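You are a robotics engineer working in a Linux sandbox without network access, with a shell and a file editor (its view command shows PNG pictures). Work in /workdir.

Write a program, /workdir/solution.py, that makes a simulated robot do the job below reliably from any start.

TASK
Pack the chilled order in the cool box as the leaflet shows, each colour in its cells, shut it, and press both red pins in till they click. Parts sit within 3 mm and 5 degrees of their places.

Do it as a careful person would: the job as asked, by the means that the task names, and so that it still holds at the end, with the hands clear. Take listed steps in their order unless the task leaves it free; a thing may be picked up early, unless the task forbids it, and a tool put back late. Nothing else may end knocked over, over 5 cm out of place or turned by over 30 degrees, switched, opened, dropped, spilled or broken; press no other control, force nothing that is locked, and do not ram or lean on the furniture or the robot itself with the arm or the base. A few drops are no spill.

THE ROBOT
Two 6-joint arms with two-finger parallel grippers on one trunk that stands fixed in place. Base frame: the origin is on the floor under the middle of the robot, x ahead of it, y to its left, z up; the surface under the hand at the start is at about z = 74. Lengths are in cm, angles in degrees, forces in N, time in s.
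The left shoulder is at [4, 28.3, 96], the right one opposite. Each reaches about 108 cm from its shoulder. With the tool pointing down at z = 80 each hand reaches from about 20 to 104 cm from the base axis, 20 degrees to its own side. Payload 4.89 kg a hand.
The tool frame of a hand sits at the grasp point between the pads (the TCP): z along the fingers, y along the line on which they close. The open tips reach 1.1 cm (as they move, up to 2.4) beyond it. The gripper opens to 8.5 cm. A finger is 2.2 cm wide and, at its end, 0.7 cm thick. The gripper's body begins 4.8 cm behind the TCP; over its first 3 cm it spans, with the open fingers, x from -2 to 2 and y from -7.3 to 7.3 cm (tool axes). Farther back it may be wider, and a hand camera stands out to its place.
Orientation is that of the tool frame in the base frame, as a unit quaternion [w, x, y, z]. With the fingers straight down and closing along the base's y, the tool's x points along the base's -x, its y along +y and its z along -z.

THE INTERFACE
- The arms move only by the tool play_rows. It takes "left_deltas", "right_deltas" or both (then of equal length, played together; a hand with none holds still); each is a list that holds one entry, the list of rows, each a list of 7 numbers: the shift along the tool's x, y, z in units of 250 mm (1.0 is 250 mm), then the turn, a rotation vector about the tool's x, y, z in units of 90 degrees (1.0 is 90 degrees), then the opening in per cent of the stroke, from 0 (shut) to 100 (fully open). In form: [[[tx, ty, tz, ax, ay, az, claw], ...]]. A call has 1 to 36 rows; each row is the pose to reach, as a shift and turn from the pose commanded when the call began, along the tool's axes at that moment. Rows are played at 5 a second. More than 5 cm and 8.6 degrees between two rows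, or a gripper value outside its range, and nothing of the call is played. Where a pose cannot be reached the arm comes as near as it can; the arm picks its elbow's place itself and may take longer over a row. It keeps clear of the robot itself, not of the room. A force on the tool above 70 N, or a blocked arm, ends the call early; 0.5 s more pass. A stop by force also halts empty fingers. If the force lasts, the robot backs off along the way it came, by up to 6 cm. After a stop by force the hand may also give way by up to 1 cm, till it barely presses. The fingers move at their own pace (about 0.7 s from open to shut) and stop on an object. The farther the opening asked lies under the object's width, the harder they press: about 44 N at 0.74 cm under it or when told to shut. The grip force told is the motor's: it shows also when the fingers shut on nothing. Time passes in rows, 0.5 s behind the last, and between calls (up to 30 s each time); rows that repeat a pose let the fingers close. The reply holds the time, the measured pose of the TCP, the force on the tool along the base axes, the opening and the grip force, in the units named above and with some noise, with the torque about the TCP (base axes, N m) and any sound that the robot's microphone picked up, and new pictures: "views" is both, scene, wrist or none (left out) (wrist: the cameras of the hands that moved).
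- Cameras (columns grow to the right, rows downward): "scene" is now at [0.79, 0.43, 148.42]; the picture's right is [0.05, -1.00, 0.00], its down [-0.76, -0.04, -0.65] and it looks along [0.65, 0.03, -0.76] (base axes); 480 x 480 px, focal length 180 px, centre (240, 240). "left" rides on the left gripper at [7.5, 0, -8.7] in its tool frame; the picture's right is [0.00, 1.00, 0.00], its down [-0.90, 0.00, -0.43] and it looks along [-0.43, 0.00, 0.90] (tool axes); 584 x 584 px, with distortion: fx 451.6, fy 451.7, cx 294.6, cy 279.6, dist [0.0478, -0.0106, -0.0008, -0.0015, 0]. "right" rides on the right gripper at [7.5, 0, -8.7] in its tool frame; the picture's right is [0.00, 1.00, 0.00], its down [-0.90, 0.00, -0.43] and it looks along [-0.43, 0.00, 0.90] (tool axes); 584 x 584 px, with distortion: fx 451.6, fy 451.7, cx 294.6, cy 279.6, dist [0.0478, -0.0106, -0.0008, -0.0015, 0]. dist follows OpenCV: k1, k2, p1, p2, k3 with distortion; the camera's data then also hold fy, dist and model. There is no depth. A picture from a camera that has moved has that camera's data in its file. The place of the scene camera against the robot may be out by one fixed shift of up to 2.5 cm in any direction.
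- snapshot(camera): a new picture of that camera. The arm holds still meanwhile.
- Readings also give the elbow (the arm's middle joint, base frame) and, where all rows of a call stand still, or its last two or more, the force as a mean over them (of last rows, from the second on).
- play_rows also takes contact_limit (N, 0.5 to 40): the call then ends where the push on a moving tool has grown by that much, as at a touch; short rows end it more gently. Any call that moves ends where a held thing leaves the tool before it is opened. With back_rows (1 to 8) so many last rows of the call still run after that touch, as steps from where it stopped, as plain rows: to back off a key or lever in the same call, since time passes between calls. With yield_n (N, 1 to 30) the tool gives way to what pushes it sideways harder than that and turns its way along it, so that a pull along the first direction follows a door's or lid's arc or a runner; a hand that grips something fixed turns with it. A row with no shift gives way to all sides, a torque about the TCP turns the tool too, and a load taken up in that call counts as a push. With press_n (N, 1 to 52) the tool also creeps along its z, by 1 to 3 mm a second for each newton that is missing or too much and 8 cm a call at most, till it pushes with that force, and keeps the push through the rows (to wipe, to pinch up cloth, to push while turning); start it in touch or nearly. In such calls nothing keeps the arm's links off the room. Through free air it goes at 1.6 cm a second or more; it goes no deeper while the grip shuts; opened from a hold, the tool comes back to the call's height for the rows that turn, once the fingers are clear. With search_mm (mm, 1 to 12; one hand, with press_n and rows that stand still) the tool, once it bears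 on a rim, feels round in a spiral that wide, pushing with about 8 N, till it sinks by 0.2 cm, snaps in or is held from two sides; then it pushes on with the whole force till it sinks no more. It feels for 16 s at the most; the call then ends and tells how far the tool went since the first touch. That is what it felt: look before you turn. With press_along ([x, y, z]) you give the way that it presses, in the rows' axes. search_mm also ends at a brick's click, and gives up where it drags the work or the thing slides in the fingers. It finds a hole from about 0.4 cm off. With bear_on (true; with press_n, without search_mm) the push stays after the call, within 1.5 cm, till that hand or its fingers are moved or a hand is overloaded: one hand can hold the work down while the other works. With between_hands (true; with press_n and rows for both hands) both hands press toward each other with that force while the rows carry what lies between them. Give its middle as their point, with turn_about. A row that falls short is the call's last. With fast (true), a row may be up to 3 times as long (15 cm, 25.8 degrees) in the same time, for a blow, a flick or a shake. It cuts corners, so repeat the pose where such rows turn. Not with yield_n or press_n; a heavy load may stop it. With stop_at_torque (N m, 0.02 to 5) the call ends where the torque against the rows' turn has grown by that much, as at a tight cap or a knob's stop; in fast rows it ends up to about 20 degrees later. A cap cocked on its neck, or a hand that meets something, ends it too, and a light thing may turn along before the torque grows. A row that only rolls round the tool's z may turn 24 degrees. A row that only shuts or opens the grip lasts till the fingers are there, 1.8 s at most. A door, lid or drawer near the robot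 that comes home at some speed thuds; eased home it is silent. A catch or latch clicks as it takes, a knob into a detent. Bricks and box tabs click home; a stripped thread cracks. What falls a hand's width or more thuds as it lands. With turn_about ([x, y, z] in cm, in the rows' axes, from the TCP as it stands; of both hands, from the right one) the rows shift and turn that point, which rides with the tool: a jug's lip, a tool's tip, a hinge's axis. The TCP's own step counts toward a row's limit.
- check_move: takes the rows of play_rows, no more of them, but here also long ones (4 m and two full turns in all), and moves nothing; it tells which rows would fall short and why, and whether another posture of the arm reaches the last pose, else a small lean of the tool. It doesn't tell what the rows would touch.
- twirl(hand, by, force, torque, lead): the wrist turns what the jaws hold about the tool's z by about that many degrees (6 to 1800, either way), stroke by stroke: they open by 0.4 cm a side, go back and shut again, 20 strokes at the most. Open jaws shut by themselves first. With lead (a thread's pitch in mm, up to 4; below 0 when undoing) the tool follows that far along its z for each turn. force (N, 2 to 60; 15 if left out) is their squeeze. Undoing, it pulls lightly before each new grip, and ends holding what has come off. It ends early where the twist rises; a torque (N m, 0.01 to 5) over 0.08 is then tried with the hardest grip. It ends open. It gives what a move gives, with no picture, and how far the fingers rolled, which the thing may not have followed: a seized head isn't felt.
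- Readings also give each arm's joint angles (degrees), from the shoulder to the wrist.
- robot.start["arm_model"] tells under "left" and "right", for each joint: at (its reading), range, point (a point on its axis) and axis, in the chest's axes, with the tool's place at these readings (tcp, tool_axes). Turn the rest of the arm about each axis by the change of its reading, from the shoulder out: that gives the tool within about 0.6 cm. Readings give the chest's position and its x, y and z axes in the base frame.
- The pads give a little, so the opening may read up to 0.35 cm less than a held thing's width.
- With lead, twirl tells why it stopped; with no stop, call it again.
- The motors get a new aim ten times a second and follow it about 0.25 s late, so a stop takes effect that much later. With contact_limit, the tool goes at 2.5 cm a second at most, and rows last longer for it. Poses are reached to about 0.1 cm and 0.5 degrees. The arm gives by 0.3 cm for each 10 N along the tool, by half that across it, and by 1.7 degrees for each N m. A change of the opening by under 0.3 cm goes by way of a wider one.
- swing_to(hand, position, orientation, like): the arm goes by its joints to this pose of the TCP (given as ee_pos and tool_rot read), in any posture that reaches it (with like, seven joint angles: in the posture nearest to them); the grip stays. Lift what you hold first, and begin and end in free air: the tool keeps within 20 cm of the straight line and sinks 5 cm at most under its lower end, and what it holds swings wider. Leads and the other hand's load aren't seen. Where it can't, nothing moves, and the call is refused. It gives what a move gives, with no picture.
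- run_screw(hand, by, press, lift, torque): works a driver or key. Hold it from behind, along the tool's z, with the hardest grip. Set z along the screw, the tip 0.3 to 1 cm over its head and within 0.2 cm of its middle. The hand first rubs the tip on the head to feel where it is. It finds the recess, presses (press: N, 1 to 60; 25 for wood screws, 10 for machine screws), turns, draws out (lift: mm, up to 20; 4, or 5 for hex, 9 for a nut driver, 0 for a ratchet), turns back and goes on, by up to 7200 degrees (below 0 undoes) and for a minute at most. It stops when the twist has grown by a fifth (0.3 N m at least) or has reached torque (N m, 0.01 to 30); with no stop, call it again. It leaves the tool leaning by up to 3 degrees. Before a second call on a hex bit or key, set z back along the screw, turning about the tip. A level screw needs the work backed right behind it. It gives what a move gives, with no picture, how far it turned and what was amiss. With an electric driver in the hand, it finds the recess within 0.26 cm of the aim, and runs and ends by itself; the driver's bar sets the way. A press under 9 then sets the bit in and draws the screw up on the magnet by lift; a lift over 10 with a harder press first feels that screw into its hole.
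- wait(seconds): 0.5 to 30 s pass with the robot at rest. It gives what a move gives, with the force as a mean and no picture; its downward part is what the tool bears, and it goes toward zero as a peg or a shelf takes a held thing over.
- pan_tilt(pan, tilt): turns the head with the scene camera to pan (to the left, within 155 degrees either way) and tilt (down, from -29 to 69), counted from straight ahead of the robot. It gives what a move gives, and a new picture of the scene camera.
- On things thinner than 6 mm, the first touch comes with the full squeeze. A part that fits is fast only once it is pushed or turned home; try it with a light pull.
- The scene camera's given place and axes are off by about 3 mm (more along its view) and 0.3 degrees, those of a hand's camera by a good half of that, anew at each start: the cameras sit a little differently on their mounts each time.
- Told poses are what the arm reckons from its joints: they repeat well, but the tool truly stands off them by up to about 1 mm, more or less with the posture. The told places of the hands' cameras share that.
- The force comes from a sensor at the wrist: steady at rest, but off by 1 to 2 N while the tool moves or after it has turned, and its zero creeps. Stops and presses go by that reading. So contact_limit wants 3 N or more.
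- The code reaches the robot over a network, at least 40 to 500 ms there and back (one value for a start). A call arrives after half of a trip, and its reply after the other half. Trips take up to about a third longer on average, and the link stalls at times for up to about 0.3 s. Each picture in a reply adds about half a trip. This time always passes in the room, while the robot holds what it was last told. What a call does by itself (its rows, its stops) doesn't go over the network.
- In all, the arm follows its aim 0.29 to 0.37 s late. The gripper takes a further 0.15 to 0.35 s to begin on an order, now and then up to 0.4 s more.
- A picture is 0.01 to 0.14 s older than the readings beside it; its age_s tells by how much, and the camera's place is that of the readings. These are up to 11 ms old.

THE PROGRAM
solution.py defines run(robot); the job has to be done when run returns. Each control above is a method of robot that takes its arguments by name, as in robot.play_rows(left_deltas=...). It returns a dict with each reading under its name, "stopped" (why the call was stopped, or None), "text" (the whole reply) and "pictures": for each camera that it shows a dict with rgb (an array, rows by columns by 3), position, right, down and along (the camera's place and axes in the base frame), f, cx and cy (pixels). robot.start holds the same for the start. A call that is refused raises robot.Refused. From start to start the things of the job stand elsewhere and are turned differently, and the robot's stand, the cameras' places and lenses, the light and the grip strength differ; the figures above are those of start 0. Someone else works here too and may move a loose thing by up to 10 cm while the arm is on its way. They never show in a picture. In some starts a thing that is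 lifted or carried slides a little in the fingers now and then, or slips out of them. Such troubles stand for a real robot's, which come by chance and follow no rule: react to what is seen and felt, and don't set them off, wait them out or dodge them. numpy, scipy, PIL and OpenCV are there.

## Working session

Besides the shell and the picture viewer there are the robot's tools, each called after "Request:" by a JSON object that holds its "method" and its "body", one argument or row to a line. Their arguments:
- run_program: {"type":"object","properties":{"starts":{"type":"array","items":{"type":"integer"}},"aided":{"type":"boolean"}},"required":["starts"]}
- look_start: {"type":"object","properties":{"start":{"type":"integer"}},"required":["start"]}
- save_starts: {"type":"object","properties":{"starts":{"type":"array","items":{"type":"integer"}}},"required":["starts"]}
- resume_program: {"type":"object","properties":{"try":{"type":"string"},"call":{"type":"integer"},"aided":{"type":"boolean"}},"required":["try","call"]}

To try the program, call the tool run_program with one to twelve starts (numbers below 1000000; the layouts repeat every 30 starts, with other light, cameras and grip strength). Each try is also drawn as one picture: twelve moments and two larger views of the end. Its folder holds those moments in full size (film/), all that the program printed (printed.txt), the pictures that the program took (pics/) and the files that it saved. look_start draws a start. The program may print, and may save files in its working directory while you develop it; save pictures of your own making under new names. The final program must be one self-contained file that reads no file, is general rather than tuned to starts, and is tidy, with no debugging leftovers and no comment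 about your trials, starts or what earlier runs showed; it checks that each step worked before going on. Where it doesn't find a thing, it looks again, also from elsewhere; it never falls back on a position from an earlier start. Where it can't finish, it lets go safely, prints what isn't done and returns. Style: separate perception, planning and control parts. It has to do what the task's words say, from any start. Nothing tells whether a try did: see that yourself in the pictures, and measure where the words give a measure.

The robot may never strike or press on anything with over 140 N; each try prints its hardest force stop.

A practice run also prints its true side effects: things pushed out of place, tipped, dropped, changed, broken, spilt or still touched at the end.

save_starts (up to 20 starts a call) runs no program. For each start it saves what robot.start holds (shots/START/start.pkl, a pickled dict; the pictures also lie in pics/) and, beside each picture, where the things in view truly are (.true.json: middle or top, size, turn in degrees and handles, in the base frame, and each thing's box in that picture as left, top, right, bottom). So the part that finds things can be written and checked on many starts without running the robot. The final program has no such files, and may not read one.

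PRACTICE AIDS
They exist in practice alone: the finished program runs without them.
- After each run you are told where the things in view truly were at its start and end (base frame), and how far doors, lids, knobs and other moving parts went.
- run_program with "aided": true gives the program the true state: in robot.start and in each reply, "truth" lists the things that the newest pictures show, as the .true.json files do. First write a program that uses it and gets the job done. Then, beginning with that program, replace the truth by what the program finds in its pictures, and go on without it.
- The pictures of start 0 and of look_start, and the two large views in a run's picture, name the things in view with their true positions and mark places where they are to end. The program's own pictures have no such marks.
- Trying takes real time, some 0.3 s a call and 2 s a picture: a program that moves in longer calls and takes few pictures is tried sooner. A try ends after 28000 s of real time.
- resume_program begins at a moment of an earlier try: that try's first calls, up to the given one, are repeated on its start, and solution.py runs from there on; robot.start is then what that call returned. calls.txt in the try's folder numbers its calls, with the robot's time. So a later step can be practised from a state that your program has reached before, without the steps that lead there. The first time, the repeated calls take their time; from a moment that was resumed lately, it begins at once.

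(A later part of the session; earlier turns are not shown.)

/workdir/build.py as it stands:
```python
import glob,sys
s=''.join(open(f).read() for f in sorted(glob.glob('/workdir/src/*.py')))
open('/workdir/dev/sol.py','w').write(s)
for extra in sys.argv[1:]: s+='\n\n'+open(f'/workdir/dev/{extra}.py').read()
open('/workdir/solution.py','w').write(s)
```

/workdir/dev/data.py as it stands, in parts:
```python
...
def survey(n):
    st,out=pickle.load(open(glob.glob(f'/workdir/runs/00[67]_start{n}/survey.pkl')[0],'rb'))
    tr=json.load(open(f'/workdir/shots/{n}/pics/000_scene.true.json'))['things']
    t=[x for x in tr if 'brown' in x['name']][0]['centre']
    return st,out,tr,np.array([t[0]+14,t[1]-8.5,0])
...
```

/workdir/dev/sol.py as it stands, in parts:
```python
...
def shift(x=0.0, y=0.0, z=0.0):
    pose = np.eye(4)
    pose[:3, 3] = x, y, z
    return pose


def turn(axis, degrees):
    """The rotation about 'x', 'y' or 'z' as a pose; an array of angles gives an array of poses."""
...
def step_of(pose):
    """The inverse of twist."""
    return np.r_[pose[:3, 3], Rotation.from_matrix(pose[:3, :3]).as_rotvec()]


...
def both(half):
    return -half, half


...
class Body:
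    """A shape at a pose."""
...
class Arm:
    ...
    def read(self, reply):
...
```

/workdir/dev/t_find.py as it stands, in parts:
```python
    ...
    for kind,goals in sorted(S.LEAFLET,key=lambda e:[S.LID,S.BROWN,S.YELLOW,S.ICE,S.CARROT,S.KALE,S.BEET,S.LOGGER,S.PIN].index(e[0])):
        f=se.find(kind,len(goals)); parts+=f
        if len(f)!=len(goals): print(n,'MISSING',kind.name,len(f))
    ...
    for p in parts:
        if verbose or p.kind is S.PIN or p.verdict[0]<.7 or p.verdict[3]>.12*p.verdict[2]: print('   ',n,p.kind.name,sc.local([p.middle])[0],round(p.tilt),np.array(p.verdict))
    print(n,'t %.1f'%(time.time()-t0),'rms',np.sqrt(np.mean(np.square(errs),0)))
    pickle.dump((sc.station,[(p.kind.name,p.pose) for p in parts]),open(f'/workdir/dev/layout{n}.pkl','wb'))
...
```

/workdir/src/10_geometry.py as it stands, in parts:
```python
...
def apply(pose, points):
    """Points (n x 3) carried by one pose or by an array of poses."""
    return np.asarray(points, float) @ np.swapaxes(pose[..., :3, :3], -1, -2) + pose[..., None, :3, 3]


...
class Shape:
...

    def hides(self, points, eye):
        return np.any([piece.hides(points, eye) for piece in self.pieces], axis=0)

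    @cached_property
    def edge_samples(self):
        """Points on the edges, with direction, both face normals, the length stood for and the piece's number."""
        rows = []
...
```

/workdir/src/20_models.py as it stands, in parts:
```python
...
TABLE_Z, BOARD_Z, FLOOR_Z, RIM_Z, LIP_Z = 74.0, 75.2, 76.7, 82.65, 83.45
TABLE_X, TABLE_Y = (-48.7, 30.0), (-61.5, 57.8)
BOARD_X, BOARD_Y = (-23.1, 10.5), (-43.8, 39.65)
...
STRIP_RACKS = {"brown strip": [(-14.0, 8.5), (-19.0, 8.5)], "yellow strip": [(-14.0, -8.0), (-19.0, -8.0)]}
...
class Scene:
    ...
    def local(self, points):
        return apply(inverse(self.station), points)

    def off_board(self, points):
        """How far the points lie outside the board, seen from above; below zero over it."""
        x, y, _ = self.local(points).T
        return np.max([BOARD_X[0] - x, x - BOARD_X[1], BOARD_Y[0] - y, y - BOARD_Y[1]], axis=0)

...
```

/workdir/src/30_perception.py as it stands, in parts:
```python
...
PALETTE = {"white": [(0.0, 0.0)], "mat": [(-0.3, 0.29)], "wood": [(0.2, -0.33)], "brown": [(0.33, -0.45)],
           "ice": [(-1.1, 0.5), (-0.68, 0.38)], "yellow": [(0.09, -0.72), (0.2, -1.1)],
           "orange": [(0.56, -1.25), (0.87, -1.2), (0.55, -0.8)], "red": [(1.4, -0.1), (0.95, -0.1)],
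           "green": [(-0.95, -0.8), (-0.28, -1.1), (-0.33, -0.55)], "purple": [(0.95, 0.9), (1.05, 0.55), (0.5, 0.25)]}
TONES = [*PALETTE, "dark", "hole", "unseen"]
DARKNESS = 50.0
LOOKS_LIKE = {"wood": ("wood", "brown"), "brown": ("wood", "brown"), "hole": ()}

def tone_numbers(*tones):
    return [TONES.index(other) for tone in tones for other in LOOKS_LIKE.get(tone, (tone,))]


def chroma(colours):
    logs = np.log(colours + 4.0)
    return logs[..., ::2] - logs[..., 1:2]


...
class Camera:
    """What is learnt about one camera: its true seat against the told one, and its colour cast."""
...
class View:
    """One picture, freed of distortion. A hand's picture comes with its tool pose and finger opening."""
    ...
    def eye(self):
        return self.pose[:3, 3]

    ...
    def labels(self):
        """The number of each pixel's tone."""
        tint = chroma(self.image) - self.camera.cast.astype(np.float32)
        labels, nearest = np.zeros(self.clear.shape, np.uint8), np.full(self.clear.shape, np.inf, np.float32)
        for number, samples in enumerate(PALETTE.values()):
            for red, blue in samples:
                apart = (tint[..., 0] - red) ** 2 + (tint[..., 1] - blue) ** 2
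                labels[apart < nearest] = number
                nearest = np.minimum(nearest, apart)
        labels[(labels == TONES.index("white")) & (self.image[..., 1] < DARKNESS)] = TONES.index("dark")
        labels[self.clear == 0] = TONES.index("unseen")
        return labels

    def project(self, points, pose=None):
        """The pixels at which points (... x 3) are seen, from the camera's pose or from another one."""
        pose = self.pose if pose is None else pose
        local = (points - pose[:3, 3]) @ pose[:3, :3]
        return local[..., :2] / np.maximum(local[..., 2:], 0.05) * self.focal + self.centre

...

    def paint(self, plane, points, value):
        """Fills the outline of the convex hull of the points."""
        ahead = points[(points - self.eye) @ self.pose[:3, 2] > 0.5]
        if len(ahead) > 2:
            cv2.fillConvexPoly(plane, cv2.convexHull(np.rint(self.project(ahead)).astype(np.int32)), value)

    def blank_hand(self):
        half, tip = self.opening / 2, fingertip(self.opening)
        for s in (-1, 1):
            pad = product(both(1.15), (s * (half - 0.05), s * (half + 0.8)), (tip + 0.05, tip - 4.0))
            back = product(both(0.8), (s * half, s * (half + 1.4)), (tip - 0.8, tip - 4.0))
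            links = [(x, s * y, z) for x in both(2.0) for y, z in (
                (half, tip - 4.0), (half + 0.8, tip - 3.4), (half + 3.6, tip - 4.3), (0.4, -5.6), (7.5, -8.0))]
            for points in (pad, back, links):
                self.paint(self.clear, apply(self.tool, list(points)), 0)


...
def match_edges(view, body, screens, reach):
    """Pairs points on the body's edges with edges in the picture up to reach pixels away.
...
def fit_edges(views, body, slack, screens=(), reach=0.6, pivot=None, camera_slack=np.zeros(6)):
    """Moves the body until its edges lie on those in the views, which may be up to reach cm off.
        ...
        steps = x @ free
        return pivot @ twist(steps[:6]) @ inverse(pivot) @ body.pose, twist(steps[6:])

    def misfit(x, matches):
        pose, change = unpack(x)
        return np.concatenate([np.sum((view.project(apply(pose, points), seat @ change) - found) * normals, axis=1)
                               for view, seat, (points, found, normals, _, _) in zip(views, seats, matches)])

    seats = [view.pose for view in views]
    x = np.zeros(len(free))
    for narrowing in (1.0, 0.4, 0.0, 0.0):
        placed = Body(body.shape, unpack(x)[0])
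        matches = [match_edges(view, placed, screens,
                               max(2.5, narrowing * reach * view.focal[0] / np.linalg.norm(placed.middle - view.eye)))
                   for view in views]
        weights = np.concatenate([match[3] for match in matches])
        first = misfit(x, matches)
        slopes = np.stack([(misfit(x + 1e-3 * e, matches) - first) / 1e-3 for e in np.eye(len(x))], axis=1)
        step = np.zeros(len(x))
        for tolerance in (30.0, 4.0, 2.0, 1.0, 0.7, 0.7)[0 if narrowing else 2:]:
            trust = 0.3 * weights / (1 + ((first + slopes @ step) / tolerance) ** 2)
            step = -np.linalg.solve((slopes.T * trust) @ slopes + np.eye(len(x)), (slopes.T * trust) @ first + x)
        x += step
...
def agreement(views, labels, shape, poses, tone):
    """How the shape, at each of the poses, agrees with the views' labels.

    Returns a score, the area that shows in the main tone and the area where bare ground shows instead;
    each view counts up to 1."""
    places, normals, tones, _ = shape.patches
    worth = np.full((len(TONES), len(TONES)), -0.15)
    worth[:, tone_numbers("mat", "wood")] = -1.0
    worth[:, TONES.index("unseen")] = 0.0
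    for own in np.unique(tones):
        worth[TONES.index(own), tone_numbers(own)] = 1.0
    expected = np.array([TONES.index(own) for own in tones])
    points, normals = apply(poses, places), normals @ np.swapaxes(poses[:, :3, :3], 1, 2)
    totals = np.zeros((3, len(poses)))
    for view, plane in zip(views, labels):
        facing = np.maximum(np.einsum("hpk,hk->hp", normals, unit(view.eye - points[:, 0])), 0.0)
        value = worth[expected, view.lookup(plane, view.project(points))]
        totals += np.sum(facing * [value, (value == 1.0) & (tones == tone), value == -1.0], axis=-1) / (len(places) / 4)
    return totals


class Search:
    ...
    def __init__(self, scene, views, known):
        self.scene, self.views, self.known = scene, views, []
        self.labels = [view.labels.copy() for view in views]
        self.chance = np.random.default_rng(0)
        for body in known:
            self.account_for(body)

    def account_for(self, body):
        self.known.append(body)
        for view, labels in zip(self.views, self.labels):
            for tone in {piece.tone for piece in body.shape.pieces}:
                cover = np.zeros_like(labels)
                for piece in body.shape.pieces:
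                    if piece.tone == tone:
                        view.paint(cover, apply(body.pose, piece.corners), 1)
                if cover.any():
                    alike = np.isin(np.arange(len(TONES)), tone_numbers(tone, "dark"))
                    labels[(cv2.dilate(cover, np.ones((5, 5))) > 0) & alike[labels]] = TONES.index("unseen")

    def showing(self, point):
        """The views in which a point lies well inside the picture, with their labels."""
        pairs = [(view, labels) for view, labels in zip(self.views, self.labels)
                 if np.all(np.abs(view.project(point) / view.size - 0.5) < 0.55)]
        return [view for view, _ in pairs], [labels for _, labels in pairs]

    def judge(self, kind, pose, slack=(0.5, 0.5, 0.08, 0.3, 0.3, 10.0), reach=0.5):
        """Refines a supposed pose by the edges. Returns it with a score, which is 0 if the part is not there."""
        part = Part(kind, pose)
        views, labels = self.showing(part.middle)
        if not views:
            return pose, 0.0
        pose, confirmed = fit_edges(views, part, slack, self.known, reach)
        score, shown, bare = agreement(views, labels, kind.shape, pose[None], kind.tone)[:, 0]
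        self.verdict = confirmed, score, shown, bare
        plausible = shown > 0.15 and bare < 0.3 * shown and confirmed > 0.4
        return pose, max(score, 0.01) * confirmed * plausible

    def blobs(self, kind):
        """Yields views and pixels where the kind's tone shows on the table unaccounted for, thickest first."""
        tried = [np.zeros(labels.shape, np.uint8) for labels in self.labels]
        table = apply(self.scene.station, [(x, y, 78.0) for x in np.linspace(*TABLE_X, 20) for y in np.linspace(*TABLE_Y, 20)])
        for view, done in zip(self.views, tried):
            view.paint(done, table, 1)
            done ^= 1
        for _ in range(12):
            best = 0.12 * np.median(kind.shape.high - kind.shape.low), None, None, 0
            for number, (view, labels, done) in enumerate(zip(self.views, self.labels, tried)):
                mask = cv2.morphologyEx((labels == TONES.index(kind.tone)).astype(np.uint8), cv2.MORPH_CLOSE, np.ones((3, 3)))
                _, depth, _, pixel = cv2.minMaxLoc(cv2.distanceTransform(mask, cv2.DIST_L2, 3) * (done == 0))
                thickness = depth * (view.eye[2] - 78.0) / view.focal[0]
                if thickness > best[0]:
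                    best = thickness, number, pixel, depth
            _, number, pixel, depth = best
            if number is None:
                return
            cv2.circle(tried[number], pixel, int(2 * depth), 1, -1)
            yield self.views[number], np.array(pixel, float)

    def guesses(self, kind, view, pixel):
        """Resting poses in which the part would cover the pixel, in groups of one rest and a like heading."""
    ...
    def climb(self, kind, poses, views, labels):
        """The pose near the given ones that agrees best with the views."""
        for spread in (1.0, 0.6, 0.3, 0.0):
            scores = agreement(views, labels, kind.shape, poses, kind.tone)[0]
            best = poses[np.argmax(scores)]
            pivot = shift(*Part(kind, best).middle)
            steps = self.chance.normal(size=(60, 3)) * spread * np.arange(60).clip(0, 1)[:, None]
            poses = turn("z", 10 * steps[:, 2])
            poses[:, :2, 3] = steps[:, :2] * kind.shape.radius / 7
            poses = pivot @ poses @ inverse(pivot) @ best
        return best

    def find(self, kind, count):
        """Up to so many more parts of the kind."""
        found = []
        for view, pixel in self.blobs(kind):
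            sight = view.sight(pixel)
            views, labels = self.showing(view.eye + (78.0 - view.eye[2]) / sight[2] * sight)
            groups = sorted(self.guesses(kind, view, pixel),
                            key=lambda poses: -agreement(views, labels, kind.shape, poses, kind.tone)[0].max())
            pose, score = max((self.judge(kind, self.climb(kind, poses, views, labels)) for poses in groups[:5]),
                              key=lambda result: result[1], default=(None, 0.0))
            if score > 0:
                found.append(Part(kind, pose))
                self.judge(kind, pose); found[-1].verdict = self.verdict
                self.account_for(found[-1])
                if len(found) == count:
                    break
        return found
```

View /tmp/a.png

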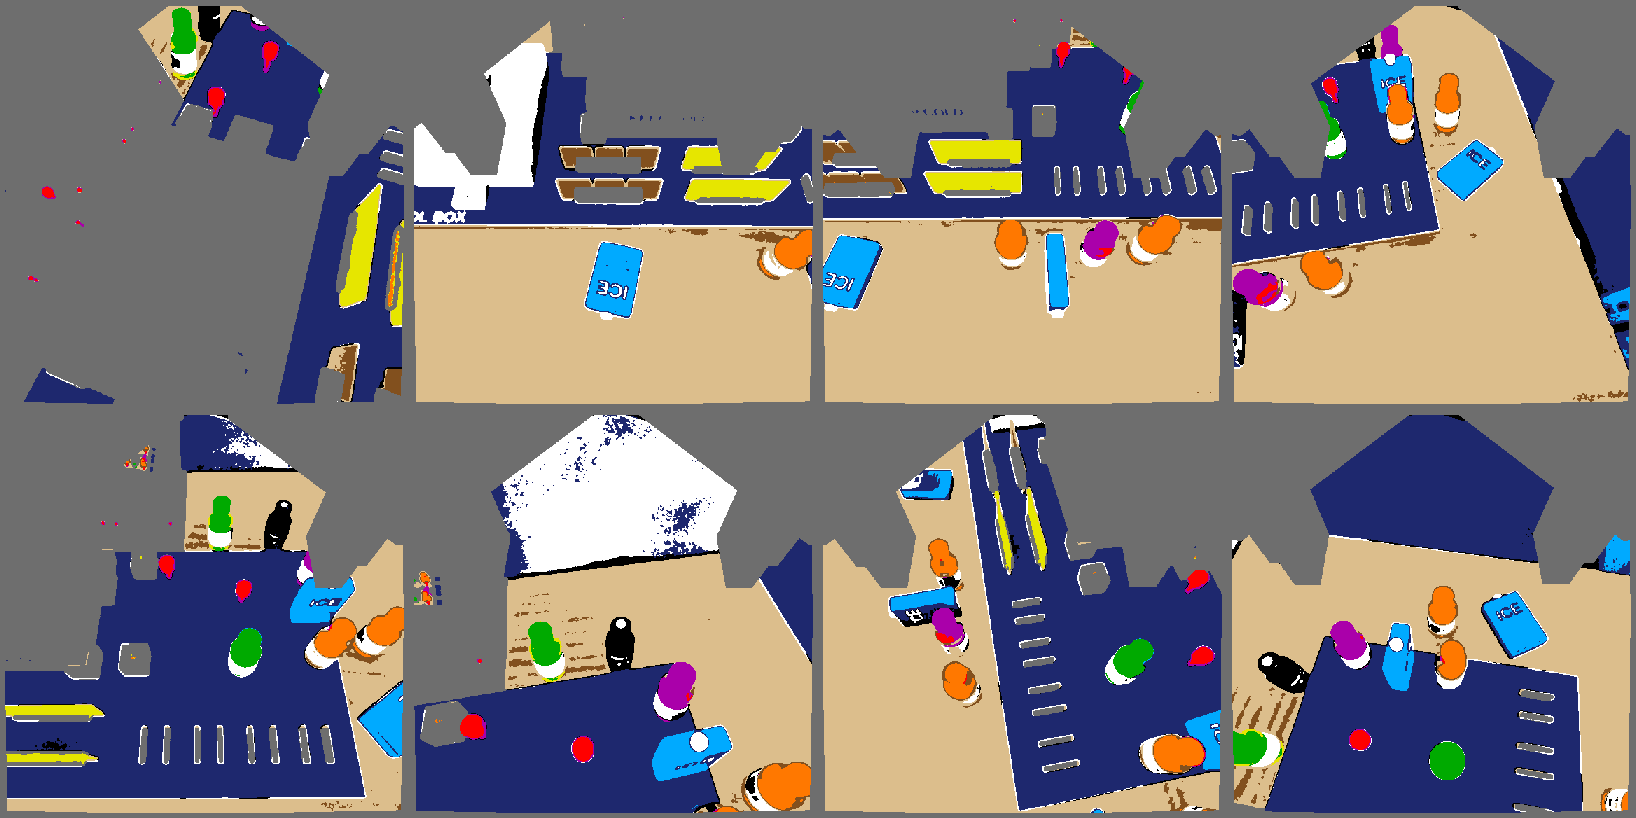

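```bash
cd /workdir && python3 - <<'EOF'
p='src/30_perception.py'; s=open(p).read()
s=s.replace('''    seats = [view.pose for view in views]
''','''    seats = [view.pose for view in views]
    screens = [[screen for screen in screens if screen.may_hide(body, view.eye)] for view in views]
''')
s=s.replace('''        matches = [match_edges(view, placed, screens,
                               max(2.5, narrowing * reach * view.focal[0] / np.linalg.norm(placed.middle - view.eye)))
                   for view in views]''','''        matches = [match_edges(view, placed, in_front,
                               max(2.5, narrowing * reach * view.focal[0] / np.linalg.norm(placed.middle - view.eye)))
                   for view, in_front in zip(views, screens)]''')
s=s.replace("points, normals = apply(poses, places), normals @","points, normals = apply(poses, places - 0.1 * normals), normals @")
s=s.replace("plausible = shown > 0.15 and bare < 0.3 * shown and confirmed > 0.4","plausible = shown > 0.15 and bare < 0.6 * shown and confirmed > 0.5")
s=s.replace('''            scores = agreement(views, labels, kind.shape, poses, kind.tone)[0]
            best = poses[np.argmax(scores)]''','''            scores = agreement(views, labels, kind.shape, poses, kind.tone)[0]
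            best = poses[np.argmax(scores)]''')
s=s.replace("        return best\n\n    def find","        return best, scores.max()\n\n    def find")
s=s.replace('''"""The pose near the given ones that agrees best with the views."""''','''"""The pose near the given ones that agrees best with the views, and its score."""''')
s=s.replace('''            pose, score = max((self.judge(kind, self.climb(kind, poses, views, labels)) for poses in groups[:5]),
                              key=lambda result: result[1], default=(None, 0.0))
''','''            peaks = [self.climb(kind, poses, views, labels) for poses in groups[:5]]
            bar = max([0.1] + [0.75 * height for _, height in peaks])
            pose, score = max((self.judge(kind, pose) for pose, height in peaks if height > bar),
                              key=lambda result: result[1], default=(None, 0.0))
''')
s=s.replace('"purple": [(0.95, 0.9), (1.05, 0.55), (0.5, 0.25)]','"purple": [(0.95, 0.9), (1.05, 0.4), (0.6, 0.1)]').replace('"red": [(1.4, -0.1), (0.95, -0.1)]','"red": [(1.45, -0.1), (1.1, -0.15)]').replace('(-0.68, 0.38)','(-0.58, 0.33)')
open(p,'w').write(s)
p='src/10_geometry.py'; s=open(p).read()
s=s.replace('''    def hides(self, points, eye):
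        """Whether the body lies between each point and the eye."""
        sight = points - eye
        reach = np.clip(sight @ (self.middle - eye) / np.sum(sight ** 2, axis=1), 0.0, 1.0)
        near = np.linalg.norm(eye + reach[:, None] * sight - self.middle, axis=1) < self.shape.radius
''','''    def off_sight(self, points, eye):
        """How far the lines from the eye to the points pass from the ball around the body."""
        sight, middle = points - eye, self.middle - eye
        reach = np.clip(sight @ middle / np.sum(sight ** 2, axis=1), 0.0, 1.0)
        return np.linalg.norm(reach[:, None] * sight - middle, axis=1) - self.shape.radius

    def may_hide(self, other, eye):
        return self.off_sight(other.middle[None], eye)[0] < other.shape.radius

    def hides(self, points, eye):
        """Whether the body lies between each point and the eye."""
        near = self.off_sight(points, eye) < 0
''')
open(p,'w').write(s)
EOF
export OMP_NUM_THREADS=1 OPENBLAS_NUM_THREADS=1; python3 build.py && (python3 dev/t_find.py 0 1 2 3 4 5 6 7 8 9 > /tmp/o1 & python3 dev/t_find.py 10 11 12 13 14 15 16 17 18 19 > /tmp/o2; wait); cat /tmp/o1 /tmp/o2 | grep -v strip
```

```text
0 MISSING ice block 3
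0 OFF ice block [47.8, 5.6, 78.5] 0 [ -2.57 -11.19  -1.75] 90 [0.76 1.51 2.74 1.16]
    0 ice block [-28.99 -17.72  76.78] 90 [0.76 1.51 2.74 1.16]
    0 ice block [-28.44 -26.44  78.46] 0 [0.81 0.56 1.33 0.78]
    0 carrot juice [  0.86 -31.67  79.58] 0 [0.87 4.83 3.97 0.78]
    0 carrot juice [-22.06 -22.04  79.52] 0 [0.78 3.61 2.99 0.66]
    0 carrot juice [ 12.98 -31.33  78.38] 0 [0.79 4.3  3.27 0.74]
    0 carrot juice [  5.35 -24.06  79.55] 0 [0.84 5.21 3.82 0.93]
    0 temperature logger [-18.3  -51.77  75.64] 90 [0.96 2.47 2.88 0.39]
    0 pin [ -3.06 -43.68  75.95] 73 [0.75 6.34 6.68 0.29]
    0 pin [-24.47 -43.58  75.99] 0 [0.97 2.41 2.44 0.02]
0 t 16.5 rms [1.4  2.8  0.45]
    1 ice block [ 12.88 -52.27  74.92] 90 [0.99 3.84 4.41 0.57]
    1 ice block [-17.53 -38.99  79.67] 0 [0.9  2.78 2.89 0.4 ]
    1 ice block [ -7.02 -46.89  78.42] 0 [0.91 1.91 2.66 0.96]
    1 carrot juice [-18.62 -46.06  78.3 ] 0 [0.83 1.78 1.76 0.38]
    1 carrot juice [ -7.92 -30.6   79.5 ] 0 [0.86 2.63 2.52 0.58]
    1 carrot juice [-25.79 -15.85  78.33] 0 [0.79 2.32 2.35 0.87]
    1 carrot juice [ 18.76 -35.11  75.67] 90 [0.91 4.36 3.25 0.62]
    1 beet juice [-25.09 -28.6   78.29] 0 [0.79 2.96 2.37 0.37]
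    1 pin [  3.91 -17.92  77.2 ] 0 [0.83 7.76 7.97 0.  ]
    1 pin [-27.61 -21.9   75.95] 0 [0.81 4.15 4.43 0.26]
1 t 12.6 rms [0.11 0.13 0.03]
    2 ice block [ 17.79 -41.87  75.03] 90 [0.93 5.44 6.33 0.84]
    2 ice block [-31.35 -11.07  75.07] 90 [0.77 3.7  4.85 1.07]
    2 ice block [-19.9  -43.72  79.67] 0 [0.94 2.09 2.22 0.35]
    2 ice block [ 14.79 -26.13  78.52] 0 [0.91 2.5  3.34 1.  ]
    2 carrot juice [  6.38 -37.73  79.62] 0 [0.85 3.59 3.09 0.66]
    2 carrot juice [  1.5  -46.2   78.39] 0 [0.82 3.39 3.13 0.49]
    2 carrot juice [  6.5  -30.64  79.57] 0 [0.85 3.83 3.02 0.75]
    2 carrot juice [-22.8   -7.1   79.62] 0 [0.77 2.69 3.23 1.5 ]
    2 temperature logger [-14.1  -36.26  79.46] 0 [0.84 2.5  3.42 0.89]
    2 pin [ -9.   -24.25  77.21] 0 [0.78 4.97 5.34 0.01]
    2 pin [ -4.21 -26.55  77.22] 0 [0.86 5.72 5.95 0.  ]
2 t 14.1 rms [1.26 0.15 0.08]
    3 ice block [-14.84 -42.37  79.72] 0 [0.87 3.54 3.62 0.48]
    3 ice block [-18.21 -49.28  78.49] 0 [0.96 1.04 1.38 0.47]
    3 ice block [-27.07 -35.21  78.54] 0 [0.88 1.51 2.   0.63]
    3 ice block [  0.98 -50.27  76.72] 90 [0.95 2.74 3.51 0.71]
    3 carrot juice [ -6.54 -42.64  79.56] 0 [0.84 3.42 3.09 0.45]
    3 carrot juice [ 14.38 -36.29  78.34] 0 [0.86 3.9  2.88 0.64]
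    3 carrot juice [  7.28 -29.9   79.54] 0 [0.81 4.34 3.51 0.63]
    3 carrot juice [  4.31 -23.71  79.58] 0 [0.79 5.42 3.67 0.71]
    3 kale juice [-30.24 -20.96  75.58] 90 [0.66 4.05 2.57 0.2 ]
    3 temperature logger [ -5.29 -48.27  78.2 ] 0 [0.92 2.48 2.93 0.42]
    3 pin [-13.35 -33.24  77.16] 0 [0.87 3.9  4.1  0.  ]
    3 pin [-28.73 -10.56  75.86] 0 [0.66 4.19 4.75 0.52]
3 t 9.1 rms [0.19 0.1  0.12]
    4 ice block [-28.37 -22.81  75.  ] 90 [0.85 4.83 5.48 0.66]
    4 ice block [-20.77 -48.11  78.47] 0 [0.91 0.84 1.28 0.59]
    4 carrot juice [  8.29 -45.99  78.41] 0 [0.92 3.3  2.74 0.43]
    4 carrot juice [ -6.08 -39.52  79.55] 0 [0.81 3.42 3.02 0.48]
    4 carrot juice [ 14.22 -40.42  78.34] 0 [0.85 3.26 2.77 0.59]
    4 carrot juice [-22.67 -40.3   79.54] 0 [0.86 2.08 1.84 0.38]
    4 beet juice [-10.7  -24.81  79.51] 0 [0.81 4.06 3.07 0.78]
    4 beet juice [-29.77 -32.3   75.74] 90 [0.81 3.72 2.29 0.36]
    4 pin [  1.88 -22.89  77.2 ] 0 [0.76 4.15 4.69 0.24]
    4 pin [-28.91   0.31  75.96] 0 [0.77 3.42 3.9  0.4 ]
4 t 11.5 rms [1.23 0.07 0.05]
    5 ice block [-31.7  -16.07  76.77] 90 [0.81 1.6  2.58 0.9 ]
    5 ice block [-30.92 -10.56  76.81] 90 [0.86 0.98 2.38 1.32]
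    5 carrot juice [-20.7  -43.52  79.47] 0 [0.79 2.07 1.82 0.31]
    5 carrot juice [  9.83 -31.32  79.54] 0 [0.88 4.21 3.27 0.64]
    5 carrot juice [-13.46 -31.87  79.52] 0 [0.78 2.83 2.55 0.76]
    5 carrot juice [ 17.23 -30.11  78.34] 0 [0.86 3.05 2.64 0.79]
    5 kale juice [-28.72  -5.02  78.35] 0 [0.85 3.05 2.89 0.71]
    5 temperature logger [-26.57 -25.09  78.22] 0 [0.91 2.87 3.41 0.48]
    5 pin [-12.32 -48.85  75.92] 0 [0.92 3.4  3.43 0.02]
    5 pin [ -4.65 -30.62  77.15] 0 [0.91 4.26 4.61 0.15]
5 t 13.7 rms [1.26 0.1  0.05]
    6 ice block [-30.49   7.75  75.03] 90 [0.83 4.08 5.49 1.37]
    6 ice block [ -0.41 -41.03  79.7 ] 0 [0.9  3.5  3.78 0.55]
    6 ice block [-31.3  -18.04  76.75] 90 [0.73 0.87 1.9  0.84]
    6 carrot juice [ -4.24 -48.55  78.25] 0 [0.89 2.91 2.56 0.42]
    6 carrot juice [ -6.31 -41.25  79.51] 0 [0.84 3.04 2.83 0.59]
    6 carrot juice [-27.85 -12.87  78.35] 0 [0.65 2.15 2.62 1.01]
    6 carrot juice [-27.11 -29.9   78.27] 0 [0.71 1.6  1.84 0.73]
    6 beet juice [-27.88 -23.19  78.35] 0 [0.77 2.44 2.44 0.57]
    6 pin [  6.1  -20.98  77.21] 0 [0.77 7.79 8.01 0.  ]
    6 pin [  2.08 -31.53  77.19] 0 [0.85 6.12 6.43 0.1 ]
6 t 11.5 rms [0.16 0.1  0.06]
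7 OFF ice block [41.3, -8.1, 78.5] 0 [-0.1   6.99 -3.47] 90 [0.79 4.96 5.69 0.69]
    7 ice block [-28.21 -13.08  75.04] 90 [0.79 4.96 5.69 0.69]
    7 ice block [-29.27   5.35  75.1 ] 90 [0.88 4.39 5.5  1.09]
    7 ice block [-39.36 -62.65  76.8 ] 90 [1.   0.19 0.25 0.06]
    7 carrot juice [  3.66 -48.3   78.41] 0 [0.91 3.79 3.12 0.44]
    7 carrot juice [ -4.53 -29.62  79.58] 0 [0.9  3.95 3.26 0.87]
    7 carrot juice [ -8.45 -46.38  78.4 ] 0 [0.91 3.09 2.6  0.38]
    7 carrot juice [-30.48 -33.41  75.79] 90 [0.9  3.79 2.48 0.33]
    7 temperature logger [  3.78 -32.32  79.51] 0 [0.93 3.33 4.21 0.86]
    7 pin [  3.1  -18.63  77.28] 0 [0.91 7.93 8.14 0.  ]
    7 pin [-19.32 -17.96  75.97] 74 [0.63 5.51 6.01 0.22]
7 t 13.4 rms [0.12 1.75 0.87]
    8 ice block [ 14.9  -28.19  78.54] 0 [0.92 3.58 4.19 0.77]
    8 ice block [-30.36   3.71  76.86] 90 [0.85 1.69 2.78 1.03]
    8 carrot juice [ -0.3  -19.23  79.63] 0 [0.9  4.31 4.03 0.75]
    8 carrot juice [  0.59 -35.31  79.59] 0 [0.91 4.02 3.34 0.64]
    8 carrot juice [-22.91 -14.44  79.61] 0 [0.87 3.29 3.22 0.87]
    8 carrot juice [-10.61 -36.21  79.59] 0 [0.87 2.28 2.55 0.9 ]
    8 kale juice [-26.18 -25.73  78.38] 0 [0.88 2.82 2.29 0.31]
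    8 pin [-24.81 -34.52  76.02] 0 [0.94 3.41 3.51 0.07]
    8 pin [-10.98   9.3   77.09] 0 [0.81 6.54 6.81 0.02]
8 t 9.9 rms [0.04 0.08 0.1 ]
9 MISSING carrot juice 1
9 MISSING kale juice 1
9 MISSING pin 0
9 OFF ice block [78.5, -38.6, 75.0] 90 [-0.2  -0.52  0.21] 90 [0.64 4.74 5.38 0.61]
9 OFF ice block [47.6, -19.7, 75.0] 90 [-0.04 -0.66  0.26] 90 [0.66 3.31 4.25 0.89]
9 OFF kale juice bottle [81.4, -8.5, 79.6] 0 [-14.1  -19.15   0.02] 0 [0.5  3.84 3.21 0.23]
9 OFF carrot juice bottle [86.2, -29.5, 79.6] 0 [-0.49  7.23 -0.13] 0 [0.52 3.63 2.98 0.67]
9 OFF carrot juice bottle [93.1, -26.4, 78.4] 0 [-7.39  4.13  1.07] 0 [0.52 3.63 2.98 0.67]
    9 ice block [ -1.02 -51.03  75.09] 90 [0.64 4.74 5.38 0.61]
    9 ice block [-31.71 -32.21  75.14] 90 [0.66 3.31 4.25 0.89]
    9 ice block [-28.6   -6.65  74.79] 90 [0.7  4.64 5.7  1.05]
    9 ice block [-28.02 -14.04  78.25] 0 [0.67 1.39 2.59 1.29]
    9 carrot juice [  6.43 -34.2   79.35] 0 [0.52 3.63 2.98 0.67]
    9 kale juice [-11.99 -39.54  79.5 ] 0 [0.5  3.84 3.21 0.23]
    9 beet juice [-12.97 -20.65  79.23] 0 [0.59 5.72 3.91 0.34]
    9 beet juice [ 18.85 -30.36  75.83] 90 [0.55 3.73 2.83 0.55]
    9 temperature logger [-21.73 -32.84  79.38] 0 [0.51 2.07 2.81 0.71]
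9 t 19.0 rms [4.26 5.59 0.32]
    10 ice block [-29.7  -21.65  74.95] 90 [0.86 4.62 5.39 0.76]
    10 ice block [-26.04 -25.38  78.44] 0 [0.93 1.94 2.59 0.85]
    10 carrot juice [  5.51 -47.09  78.32] 0 [0.93 3.28 2.92 0.57]
    10 carrot juice [ 10.4  -37.3   79.49] 0 [0.9  3.8  2.79 0.46]
    10 carrot juice [-13.34 -24.51  79.48] 0 [0.86 3.95 3.14 0.86]
    10 carrot juice [-26.49 -37.81  78.25] 0 [0.76 1.42 1.4  0.5 ]
    10 beet juice [ 18.91 -30.66  75.65] 90 [0.92 4.71 3.13 0.46]
    10 temperature logger [  0.39 -30.    79.41] 0 [0.89 1.82 3.91 2.04]
    10 pin [-22.64 -11.86  77.17] 0 [0.96 5.22 5.36 0.06]
    10 pin [-10.92   9.62  77.19] 0 [0.93 7.09 7.49 0.  ]
10 t 12.4 rms [0.05 0.08 0.11]
    11 ice block [-16.97 -46.71  78.37] 0 [0.97 1.51 1.91 0.58]
    11 ice block [-26.12  -8.49  78.48] 0 [0.83 2.19 3.2  1.16]
    11 carrot juice [  9.09 -45.92  78.31] 0 [0.9  3.41 2.81 0.37]
    11 carrot juice [ -1.56 -35.53  79.43] 0 [0.86 4.57 3.56 0.58]
    11 carrot juice [ -6.67 -28.13  79.43] 0 [0.85 3.62 3.09 0.65]
    11 carrot juice [ 18.6  -30.38  75.64] 90 [0.82 4.81 3.38 0.52]
    11 temperature logger [-27.14 -19.85  78.22] 0 [0.87 2.49 3.01 0.47]
    11 pin [ -1.58 -42.53  77.13] 0 [0.99 5.32 5.42 0.02]
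    11 pin [-24.41   3.07  76.  ] 0 [0.81 4.05 4.57 0.41]
11 t 9.5 rms [0.1  0.11 0.09]
    12 ice block [-32.04 -38.48  75.08] 90 [0.92 2.63 3.09 0.45]
    12 ice block [-17.46 -20.55  79.68] 0 [0.71 4.53 5.31 1.03]
    12 carrot juice [ -0.63 -19.96  79.57] 0 [0.7  4.39 3.64 0.74]
    12 carrot juice [ 15.87 -34.12  78.35] 0 [0.81 3.95 2.71 0.44]
    12 carrot juice [-25.7  -30.6   78.29] 0 [0.77 1.99 1.92 0.8 ]
    12 carrot juice [-30.72  -3.68  75.68] 90 [0.79 3.64 2.79 0.78]
    12 pin [-20.35 -30.77  77.22] 0 [0.86 4.4  4.64 0.  ]
    12 pin [-30.95 -14.58  74.87] 74 [0.54 3.15 3.96 0.74]
12 t 10.0 rms [0.07 0.07 0.11]
    13 ice block [ -0.82 -46.19  78.46] 0 [0.96 2.84 3.23 0.75]
    13 ice block [-10.67 -46.98  78.49] 0 [0.97 2.03 2.22 0.37]
    13 ice block [  8.16 -47.58  78.5 ] 0 [0.97 1.93 2.49 0.86]
    13 ice block [-26.74 -34.    78.44] 0 [0.91 1.25 1.91 0.75]
    13 carrot juice [  8.27 -34.49  79.54] 0 [0.91 3.84 3.02 0.67]
    13 carrot juice [  3.47 -40.98  79.57] 0 [0.91 3.28 2.75 0.51]
    13 carrot juice [ 18.5  -42.31  75.76] 90 [0.95 4.26 3.3  0.72]
    13 carrot juice [-28.95 -11.2   75.62] 90 [0.83 4.01 3.15 0.8 ]
    13 pin [-10.16 -36.79  77.22] 0 [0.95 4.25 4.37 0.  ]
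    13 pin [-22.37  12.59  77.24] 0 [0.88 4.23 4.5  0.15]
13 t 12.7 rms [1.27 0.16 0.1 ]
14 OFF ice block [47.1, -16.8, 78.5] 0 [15.25  3.22  1.14] 0 [0.8  5.98 6.15 0.47]
    14 ice block [-38.75 -65.75  75.01] 90 [0.67 0.11 0.16 0.05]
    14 carrot juice [-13.29 -45.94  78.3 ] 0 [0.87 2.59 2.26 0.28]
    14 carrot juice [  3.03 -48.17  78.24] 0 [0.94 3.82 3.08 0.4 ]
    14 carrot juice [ 17.23 -28.7   78.26] 0 [0.93 3.52 3.15 0.86]
    14 carrot juice [ 18.86 -44.17  75.7 ] 90 [0.93 4.28 3.23 0.58]
    14 kale juice [-26.74 -37.18  78.21] 0 [0.86 1.82 1.34 0.23]
    14 beet juice [ 14.55 -34.7   78.21] 0 [0.91 4.13 2.57 0.37]
    14 pin [ -3.07 -43.88  77.11] 0 [0.94 5.74 5.8  0.  ]
    14 pin [ -4.89 -20.07  77.13] 0 [0.88 5.84 6.13 0.06]
14 t 14.6 rms [4.   0.81 0.3 ]
15 MISSING temperature logger 0
15 OFF ice block [47.6, 9.1, 78.5] 0 [ 16.45 -39.16   1.31] 0 [0.91 3.82 3.75 0.34]
    15 ice block [ -1.9  -45.9   78.56] 0 [0.93 3.18 3.51 0.68]
    15 ice block [-15.81 -45.79  78.54] 0 [0.94 1.83 2.11 0.49]
    15 ice block [-37.42 -63.39  78.49] 0 [0.6  0.15 0.23 0.08]
    15 carrot juice [  7.1  -47.9   78.43] 0 [0.88 3.09 2.74 0.49]
    15 carrot juice [  0.41 -24.69  79.54] 0 [0.83 4.34 3.3  0.93]
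    15 carrot juice [-25.87 -37.08  78.4 ] 0 [0.79 1.67 1.5  0.43]
    15 carrot juice [-30.7  -30.1   75.71] 90 [0.88 3.71 2.52 0.57]
    15 pin [-20.29 -41.68  77.21] 0 [0.93 2.99 3.04 0.  ]
    15 pin [-12.79 -22.45  77.25] 0 [0.92 5.18 5.5  0.  ]
15 t 13.1 rms [ 4.25 10.11  0.35]
    16 ice block [-20.75 -46.34  78.41] 0 [0.87 0.92 1.45 0.67]
    16 carrot juice [ 10.86 -30.17  79.6 ] 0 [0.81 3.95 3.27 0.63]
    16 carrot juice [-26.14 -29.39  78.34] 0 [0.72 1.89 1.93 0.54]
    16 carrot juice [ -5.21 -20.75  79.57] 0 [0.77 3.81 3.05 0.76]
    16 carrot juice [-30.6   -3.84  75.81] 90 [0.74 4.13 2.93 0.64]
    16 beet juice [ 16.64 -27.6   78.35] 0 [0.79 3.7  2.94 0.36]
    16 temperature logger [-27.46 -23.6   78.28] 0 [0.86 2.16 2.92 0.72]
    16 pin [-21.68 -23.56  77.23] 0 [0.8  4.47 4.63 0.02]
    16 pin [ 11.88 -35.37  75.99] 0 [0.82 4.34 4.6  0.22]
16 t 14.2 rms [1.26 0.05 0.06]
17 MISSING ice block 3
17 OFF ice block [45.8, 2.1, 78.5] 0 [ 2.45 -8.87  0.04] 0 [0.96 1.92 3.25 1.51]
    17 ice block [-28.82 -25.94  78.44] 0 [0.9  1.15 2.11 1.08]
    17 ice block [-26.12  -8.89  78.46] 0 [0.96 1.92 3.25 1.51]
    17 carrot juice [ 10.88 -29.12  79.48] 0 [0.9  4.66 3.65 0.61]
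    17 carrot juice [-21.53 -23.96  79.51] 0 [0.9  3.43 2.82 0.63]
    17 carrot juice [-25.58 -39.63  78.23] 0 [0.87 1.35 1.39 0.55]
    17 carrot juice [  0.99 -23.74  79.47] 0 [0.88 5.04 3.59 0.83]
    17 pin [ -3.11 -36.93  77.13] 0 [0.97 5.32 5.42 0.  ]
    17 pin [  0.9  -39.23  77.12] 0 [0.97 5.2  5.31 0.  ]
17 t 12.7 rms [0.62 2.23 0.05]
    18 ice block [-31.62   0.21  74.98] 90 [0.91 4.46 5.15 0.68]
    18 ice block [-21.6  -32.41  79.67] 0 [0.86 3.15 3.32 0.48]
    18 carrot juice [ -7.01 -40.9   79.51] 0 [0.86 3.06 2.8  0.58]
    18 carrot juice [  6.09 -41.91  79.52] 0 [0.89 3.38 2.74 0.44]
    18 carrot juice [-18.09 -43.68  79.54] 0 [0.87 2.6  2.35 0.41]
    18 carrot juice [  5.87 -27.33  79.53] 0 [0.86 4.91 3.55 0.62]
    18 kale juice [-27.8  -32.8   78.31] 0 [0.85 1.77 1.49 0.43]
    18 pin [-17.63 -26.01  77.22] 0 [0.92 4.87 5.08 0.  ]
    18 pin [-26.91 -38.31  76.01] 0 [0.85 2.71 2.86 0.13]
18 t 13.2 rms [1.24 0.06 0.08]
    19 ice block [-29.58 -12.25  74.97] 90 [0.88 5.05 5.8  0.73]
    19 ice block [ 13.56 -29.9   78.46] 0 [0.96 4.62 5.16 0.8 ]
    19 carrot juice [  2.76 -29.19  79.5 ] 0 [0.88 4.21 3.47 0.91]
    19 carrot juice [  4.85 -36.99  79.53] 0 [0.93 3.69 3.04 0.54]
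    19 carrot juice [  0.15 -22.76  79.47] 0 [0.82 4.42 3.34 0.64]
    19 carrot juice [  8.05 -50.83  75.68] 90 [0.94 3.96 3.07 0.61]
    19 kale juice [-27.65 -19.59  78.31] 0 [0.9  2.82 2.22 0.28]
    19 temperature logger [ -9.03 -46.58  78.18] 0 [0.94 2.37 2.78 0.37]
    19 pin [-19.11 -45.68  75.89] 0 [0.89 3.28 3.36 0.08]
    19 pin [-14.76 -21.66  77.19] 0 [0.91 6.37 6.7  0.02]
19 t 13.8 rms [1.28 0.11 0.03]
```

```bash
cd /workdir && python3 - <<'EOF'
p='src/30_perception.py'; s=open(p).read()
s=s.replace('TONES = [*PALETTE, "dark", "hole", "unseen"]','TONES = [*PALETTE, "dark", "hole", "ground", "unseen"]')
s=s.replace('''LOOKS_LIKE = {"wood": ("wood", "brown"), "brown": ("wood", "brown"), "hole": ()}''','''LOOKS_LIKE = {"wood": ("wood", "brown"), "brown": ("wood", "brown"), "ice": ("ice", "mat"), "hole": ()}''')
s=s.replace('''        labels[(labels == TONES.index("white")) & (self.image[..., 1] < DARKNESS)] = TONES.index("dark")
''','''        labels[(np.linalg.norm(tint, axis=-1) < 0.3) & (self.image[..., 1] < DARKNESS)] = TONES.index("dark")
''')
s=s.replace('''worth[:, tone_numbers("mat", "wood")] = -1.0''','''worth[:, TONES.index("ground")] = -1.0''')
s=s.replace('''        self.chance = np.random.default_rng(0)
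        for body in known:
            self.account_for(body)
''','''        self.chance = np.random.default_rng(0)
        for body in known:
            self.account_for(body)
        for view, labels in zip(views, self.labels):
            table, board = (view.outline(scene.spread(xs, ys, z)) for xs, ys, z in (
                (TABLE_X, TABLE_Y, TABLE_Z), (BOARD_X, BOARD_Y, BOARD_Z)))
            labels[(board | ~table) & is_tone(labels, "mat") | ~board & is_tone(labels, "wood")] = TONES.index("ground")
''')
s=s.replace('''def chroma(colours):''','''def is_tone(labels, *tones):
    return np.isin(np.arange(len(TONES)), tone_numbers(*tones))[labels]


def chroma(colours):''')
s=s.replace('''    def paint(self, plane, points, value):
        """Fills the outline of the convex hull of the points."""
        ahead = points[(points - self.eye) @ self.pose[:3, 2] > 0.5]
        if len(ahead) > 2:
            cv2.fillConvexPoly(plane, cv2.convexHull(np.rint(self.project(ahead)).astype(np.int32)), value)
''','''    def outline(self, *clouds, margin=0):
        """Which pixels show the convex hull of one of the clouds of points."""
        plane = np.zeros(self.size[::-1], np.uint8)
        for points in clouds:
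            ahead = points[(points - self.eye) @ self.pose[:3, 2] > 0.5]
            if len(ahead) > 2:
                cv2.fillConvexPoly(plane, cv2.convexHull(np.rint(self.project(ahead)).astype(np.int32)), 1)
        return cv2.dilate(plane, np.ones((2 * margin + 1,) * 2)) > 0
''')
s=s.replace('''            for points in (pad, back, links):
                self.paint(self.clear, apply(self.tool, list(points)), 0)
''','''            self.clear[self.outline(*[apply(self.tool, list(points)) for points in (pad, back, links)])] = 0
''')
s=s.replace('''            links = [(x, s * y, z) for x in both(2.0) for y, z in (
                (half, tip - 4.0), (half + 0.8, tip - 3.4), (half + 3.6, tip - 4.3), (0.4, -5.6), (7.5, -8.0))]''','''            links = [(x, s * y, z) for x in both(2.0) for y, z in (
                (half, tip - 4.2), (half + 0.8, tip - 3.6), (half + 3.6, tip - 4.3), (0.4, -6.2), (7.5, -8.0))]''')
s=s.replace('''        for view, labels in zip(self.views, self.labels):
            for tone in {piece.tone for piece in body.shape.pieces}:
                cover = np.zeros_like(labels)
                for piece in body.shape.pieces:
                    if piece.tone == tone:
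                        view.paint(cover, apply(body.pose, piece.corners), 1)
                if cover.any():
                    alike = np.isin(np.arange(len(TONES)), tone_numbers(tone, "dark"))
                    labels[(cv2.dilate(cover, np.ones((5, 5))) > 0) & alike[labels]] = TONES.index("unseen")
''','''        for tone in {piece.tone for piece in body.shape.pieces}:
            clouds = [apply(body.pose, piece.corners) for piece in body.shape.pieces if piece.tone == tone]
            for view, labels in zip(self.views, self.labels):
                cover = view.outline(*clouds, margin=2)
                labels[cover] = np.where(is_tone(labels[cover], tone, "dark"), TONES.index("unseen"), labels[cover])
''')
s=s.replace('''        tried = [np.zeros(labels.shape, np.uint8) for labels in self.labels]
        table = apply(self.scene.station, [(x, y, 78.0) for x in np.linspace(*TABLE_X, 20) for y in np.linspace(*TABLE_Y, 20)])
        for view, done in zip(self.views, tried):
            view.paint(done, table, 1)
            done ^= 1
''','''        tried = [np.uint8(~view.outline(self.scene.spread(TABLE_X, TABLE_Y, 78.0))) for view in self.views]
''')
s=s.replace('''        plausible = shown > 0.15 and''','''        plausible = self.scene.on_table(part.middle) and shown > 0.2 and''')
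s=s.replace('''    def find(self, kind, count):
        """Up to so many more parts of the kind."""
        found = []
        for view, pixel in self.blobs(kind):
            sight = view.sight(pixel)
            views, labels = self.showing(view.eye + (78.0 - view.eye[2]) / sight[2] * sight)
            groups = sorted(self.guesses(kind, view, pixel),
                            key=lambda poses: -agreement(views, labels, kind.shape, poses, kind.tone)[0].max())
            peaks = [self.climb(kind, poses, views, labels) for poses in groups[:5]]
            bar = max([0.1] + [0.75 * height for _, height in peaks])
            pose, score = max((self.judge(kind, pose) for pose, height in peaks if height > bar),
                              key=lambda result: result[1], default=(None, 0.0))
''','''    def candidates(self, kind, hints):
        """Yields lists of rival poses: first the hints, then what each blob of the kind's tone suggests."""
        yield from ([pose] for pose in hints)
        for view, pixel in self.blobs(kind):
            sight = view.sight(pixel)
            views, labels = self.showing(view.eye + (78.0 - view.eye[2]) / sight[2] * sight)
            groups = sorted(self.guesses(kind, view, pixel),
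                            key=lambda poses: -agreement(views, labels, kind.shape, poses, kind.tone)[0].max())
            peaks = [self.climb(kind, poses, views, labels) for poses in groups[:5]]
            bar = max([0.1] + [0.75 * height for _, height in peaks])
            yield [pose for pose, height in peaks if height > bar]

    def find(self, kind, count, hints=()):
        """Up to so many more parts of the kind; hints are poses worth trying first."""
        found = []
        for rivals in self.candidates(kind, hints):
            pose, score = max((self.judge(kind, pose) for pose in rivals), key=lambda result: result[1], default=(None, 0))
''')
open(p,'w').write(s)
p='src/20_models.py'; s=open(p).read()
s=s.replace('''    def off_board(self, points):''','''    def spread(self, xs, ys, z):
        """Points all over a level rectangle of the station."""
        return apply(self.station, list(product(np.linspace(*xs, 25), np.linspace(*ys, 25), [z])))

    def on_table(self, point):
        x, y, _ = self.local([point])[0]
        return TABLE_X[0] < x < TABLE_X[1] and TABLE_Y[0] < y < TABLE_Y[1]

    def off_board(self, points):''')
open(p,'w').write(s)
p='dev/t_find.py'; s=open(p).read()
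s=s.replace("f=se.find(kind,len(goals));","f=se.find(kind,len(goals),[sc.station@S.shift(x,y,S.BOARD_Z)@S.turn('z',90) for x,y in S.STRIP_RACKS.get(kind.name,[])]);")
s=s.replace("if verbose or p.kind is S.PIN or p.verdict[0]<.7 or p.verdict[3]>.12*p.verdict[2]","if verbose or p.verdict[0]<.62 or p.verdict[3]>.25*p.verdict[2] or p.verdict[2]<1")
s=s.replace("print(n,'t %.1f'%(time.time()-t0),'rms',np.sqrt(np.mean(np.square(errs),0)))","print(n,'t %.0f'%(time.time()-t0),np.sqrt(np.mean(np.square(errs),0)),end=' | ' if n%5<4 else '\\n')")
open(p,'w').write(s)
EOF
echo 'export OMP_NUM_THREADS=1 OPENBLAS_NUM_THREADS=1' > dev/env.sh; . dev/env.sh; python3 build.py; python3 - <<'EOF'
import sys; sys.path.insert(0,'dev')
from viz import *; from data import *
st,out,tr,c=survey(9); rng=np.random.default_rng(0)
for side in S.SIDES:
  for k in range(4):
    cam=S.Camera(); V=[S.View(o['pic'],cam,o['tool'],o['width']) for o in out if o['side']==side and o['tag']=='box']
    pose,q=S.fit_edges(V,S.Body(S.BOX,S.shift(*(c+(k>0)*rng.normal(size=3)*(.3,.3,0)))),(1,1,.1,0,0,1),reach=1.2,camera_slack=(.15,.15,.2,.25,.25,.25))
    print(side,pose[:3,3]-c,S.step_of(cam.correction)[:3],round(q,2))
EOF
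```

```text
left [-0.08  0.09  0.05] [-0.09  0.17 -0.3 ] 0.98
left [-0.08  0.09  0.06] [-0.09  0.17 -0.3 ] 0.98
left [-0.08  0.09  0.05] [-0.09  0.17 -0.3 ] 0.98
left [-0.08  0.09  0.05] [-0.09  0.17 -0.3 ] 0.98
right [-0.11 -0.26  0.19] [0.34 0.02 0.07] 0.54
right [-0.05 -0.13  0.23] [-0.07  0.02  0.43] 0.9
right [ 0.04 -0.21  0.37] [ 0.07 -0.19 -0.02] 0.58
right [-0.05 -0.13  0.25] [-0.09  0.02  0.42] 0.92
```

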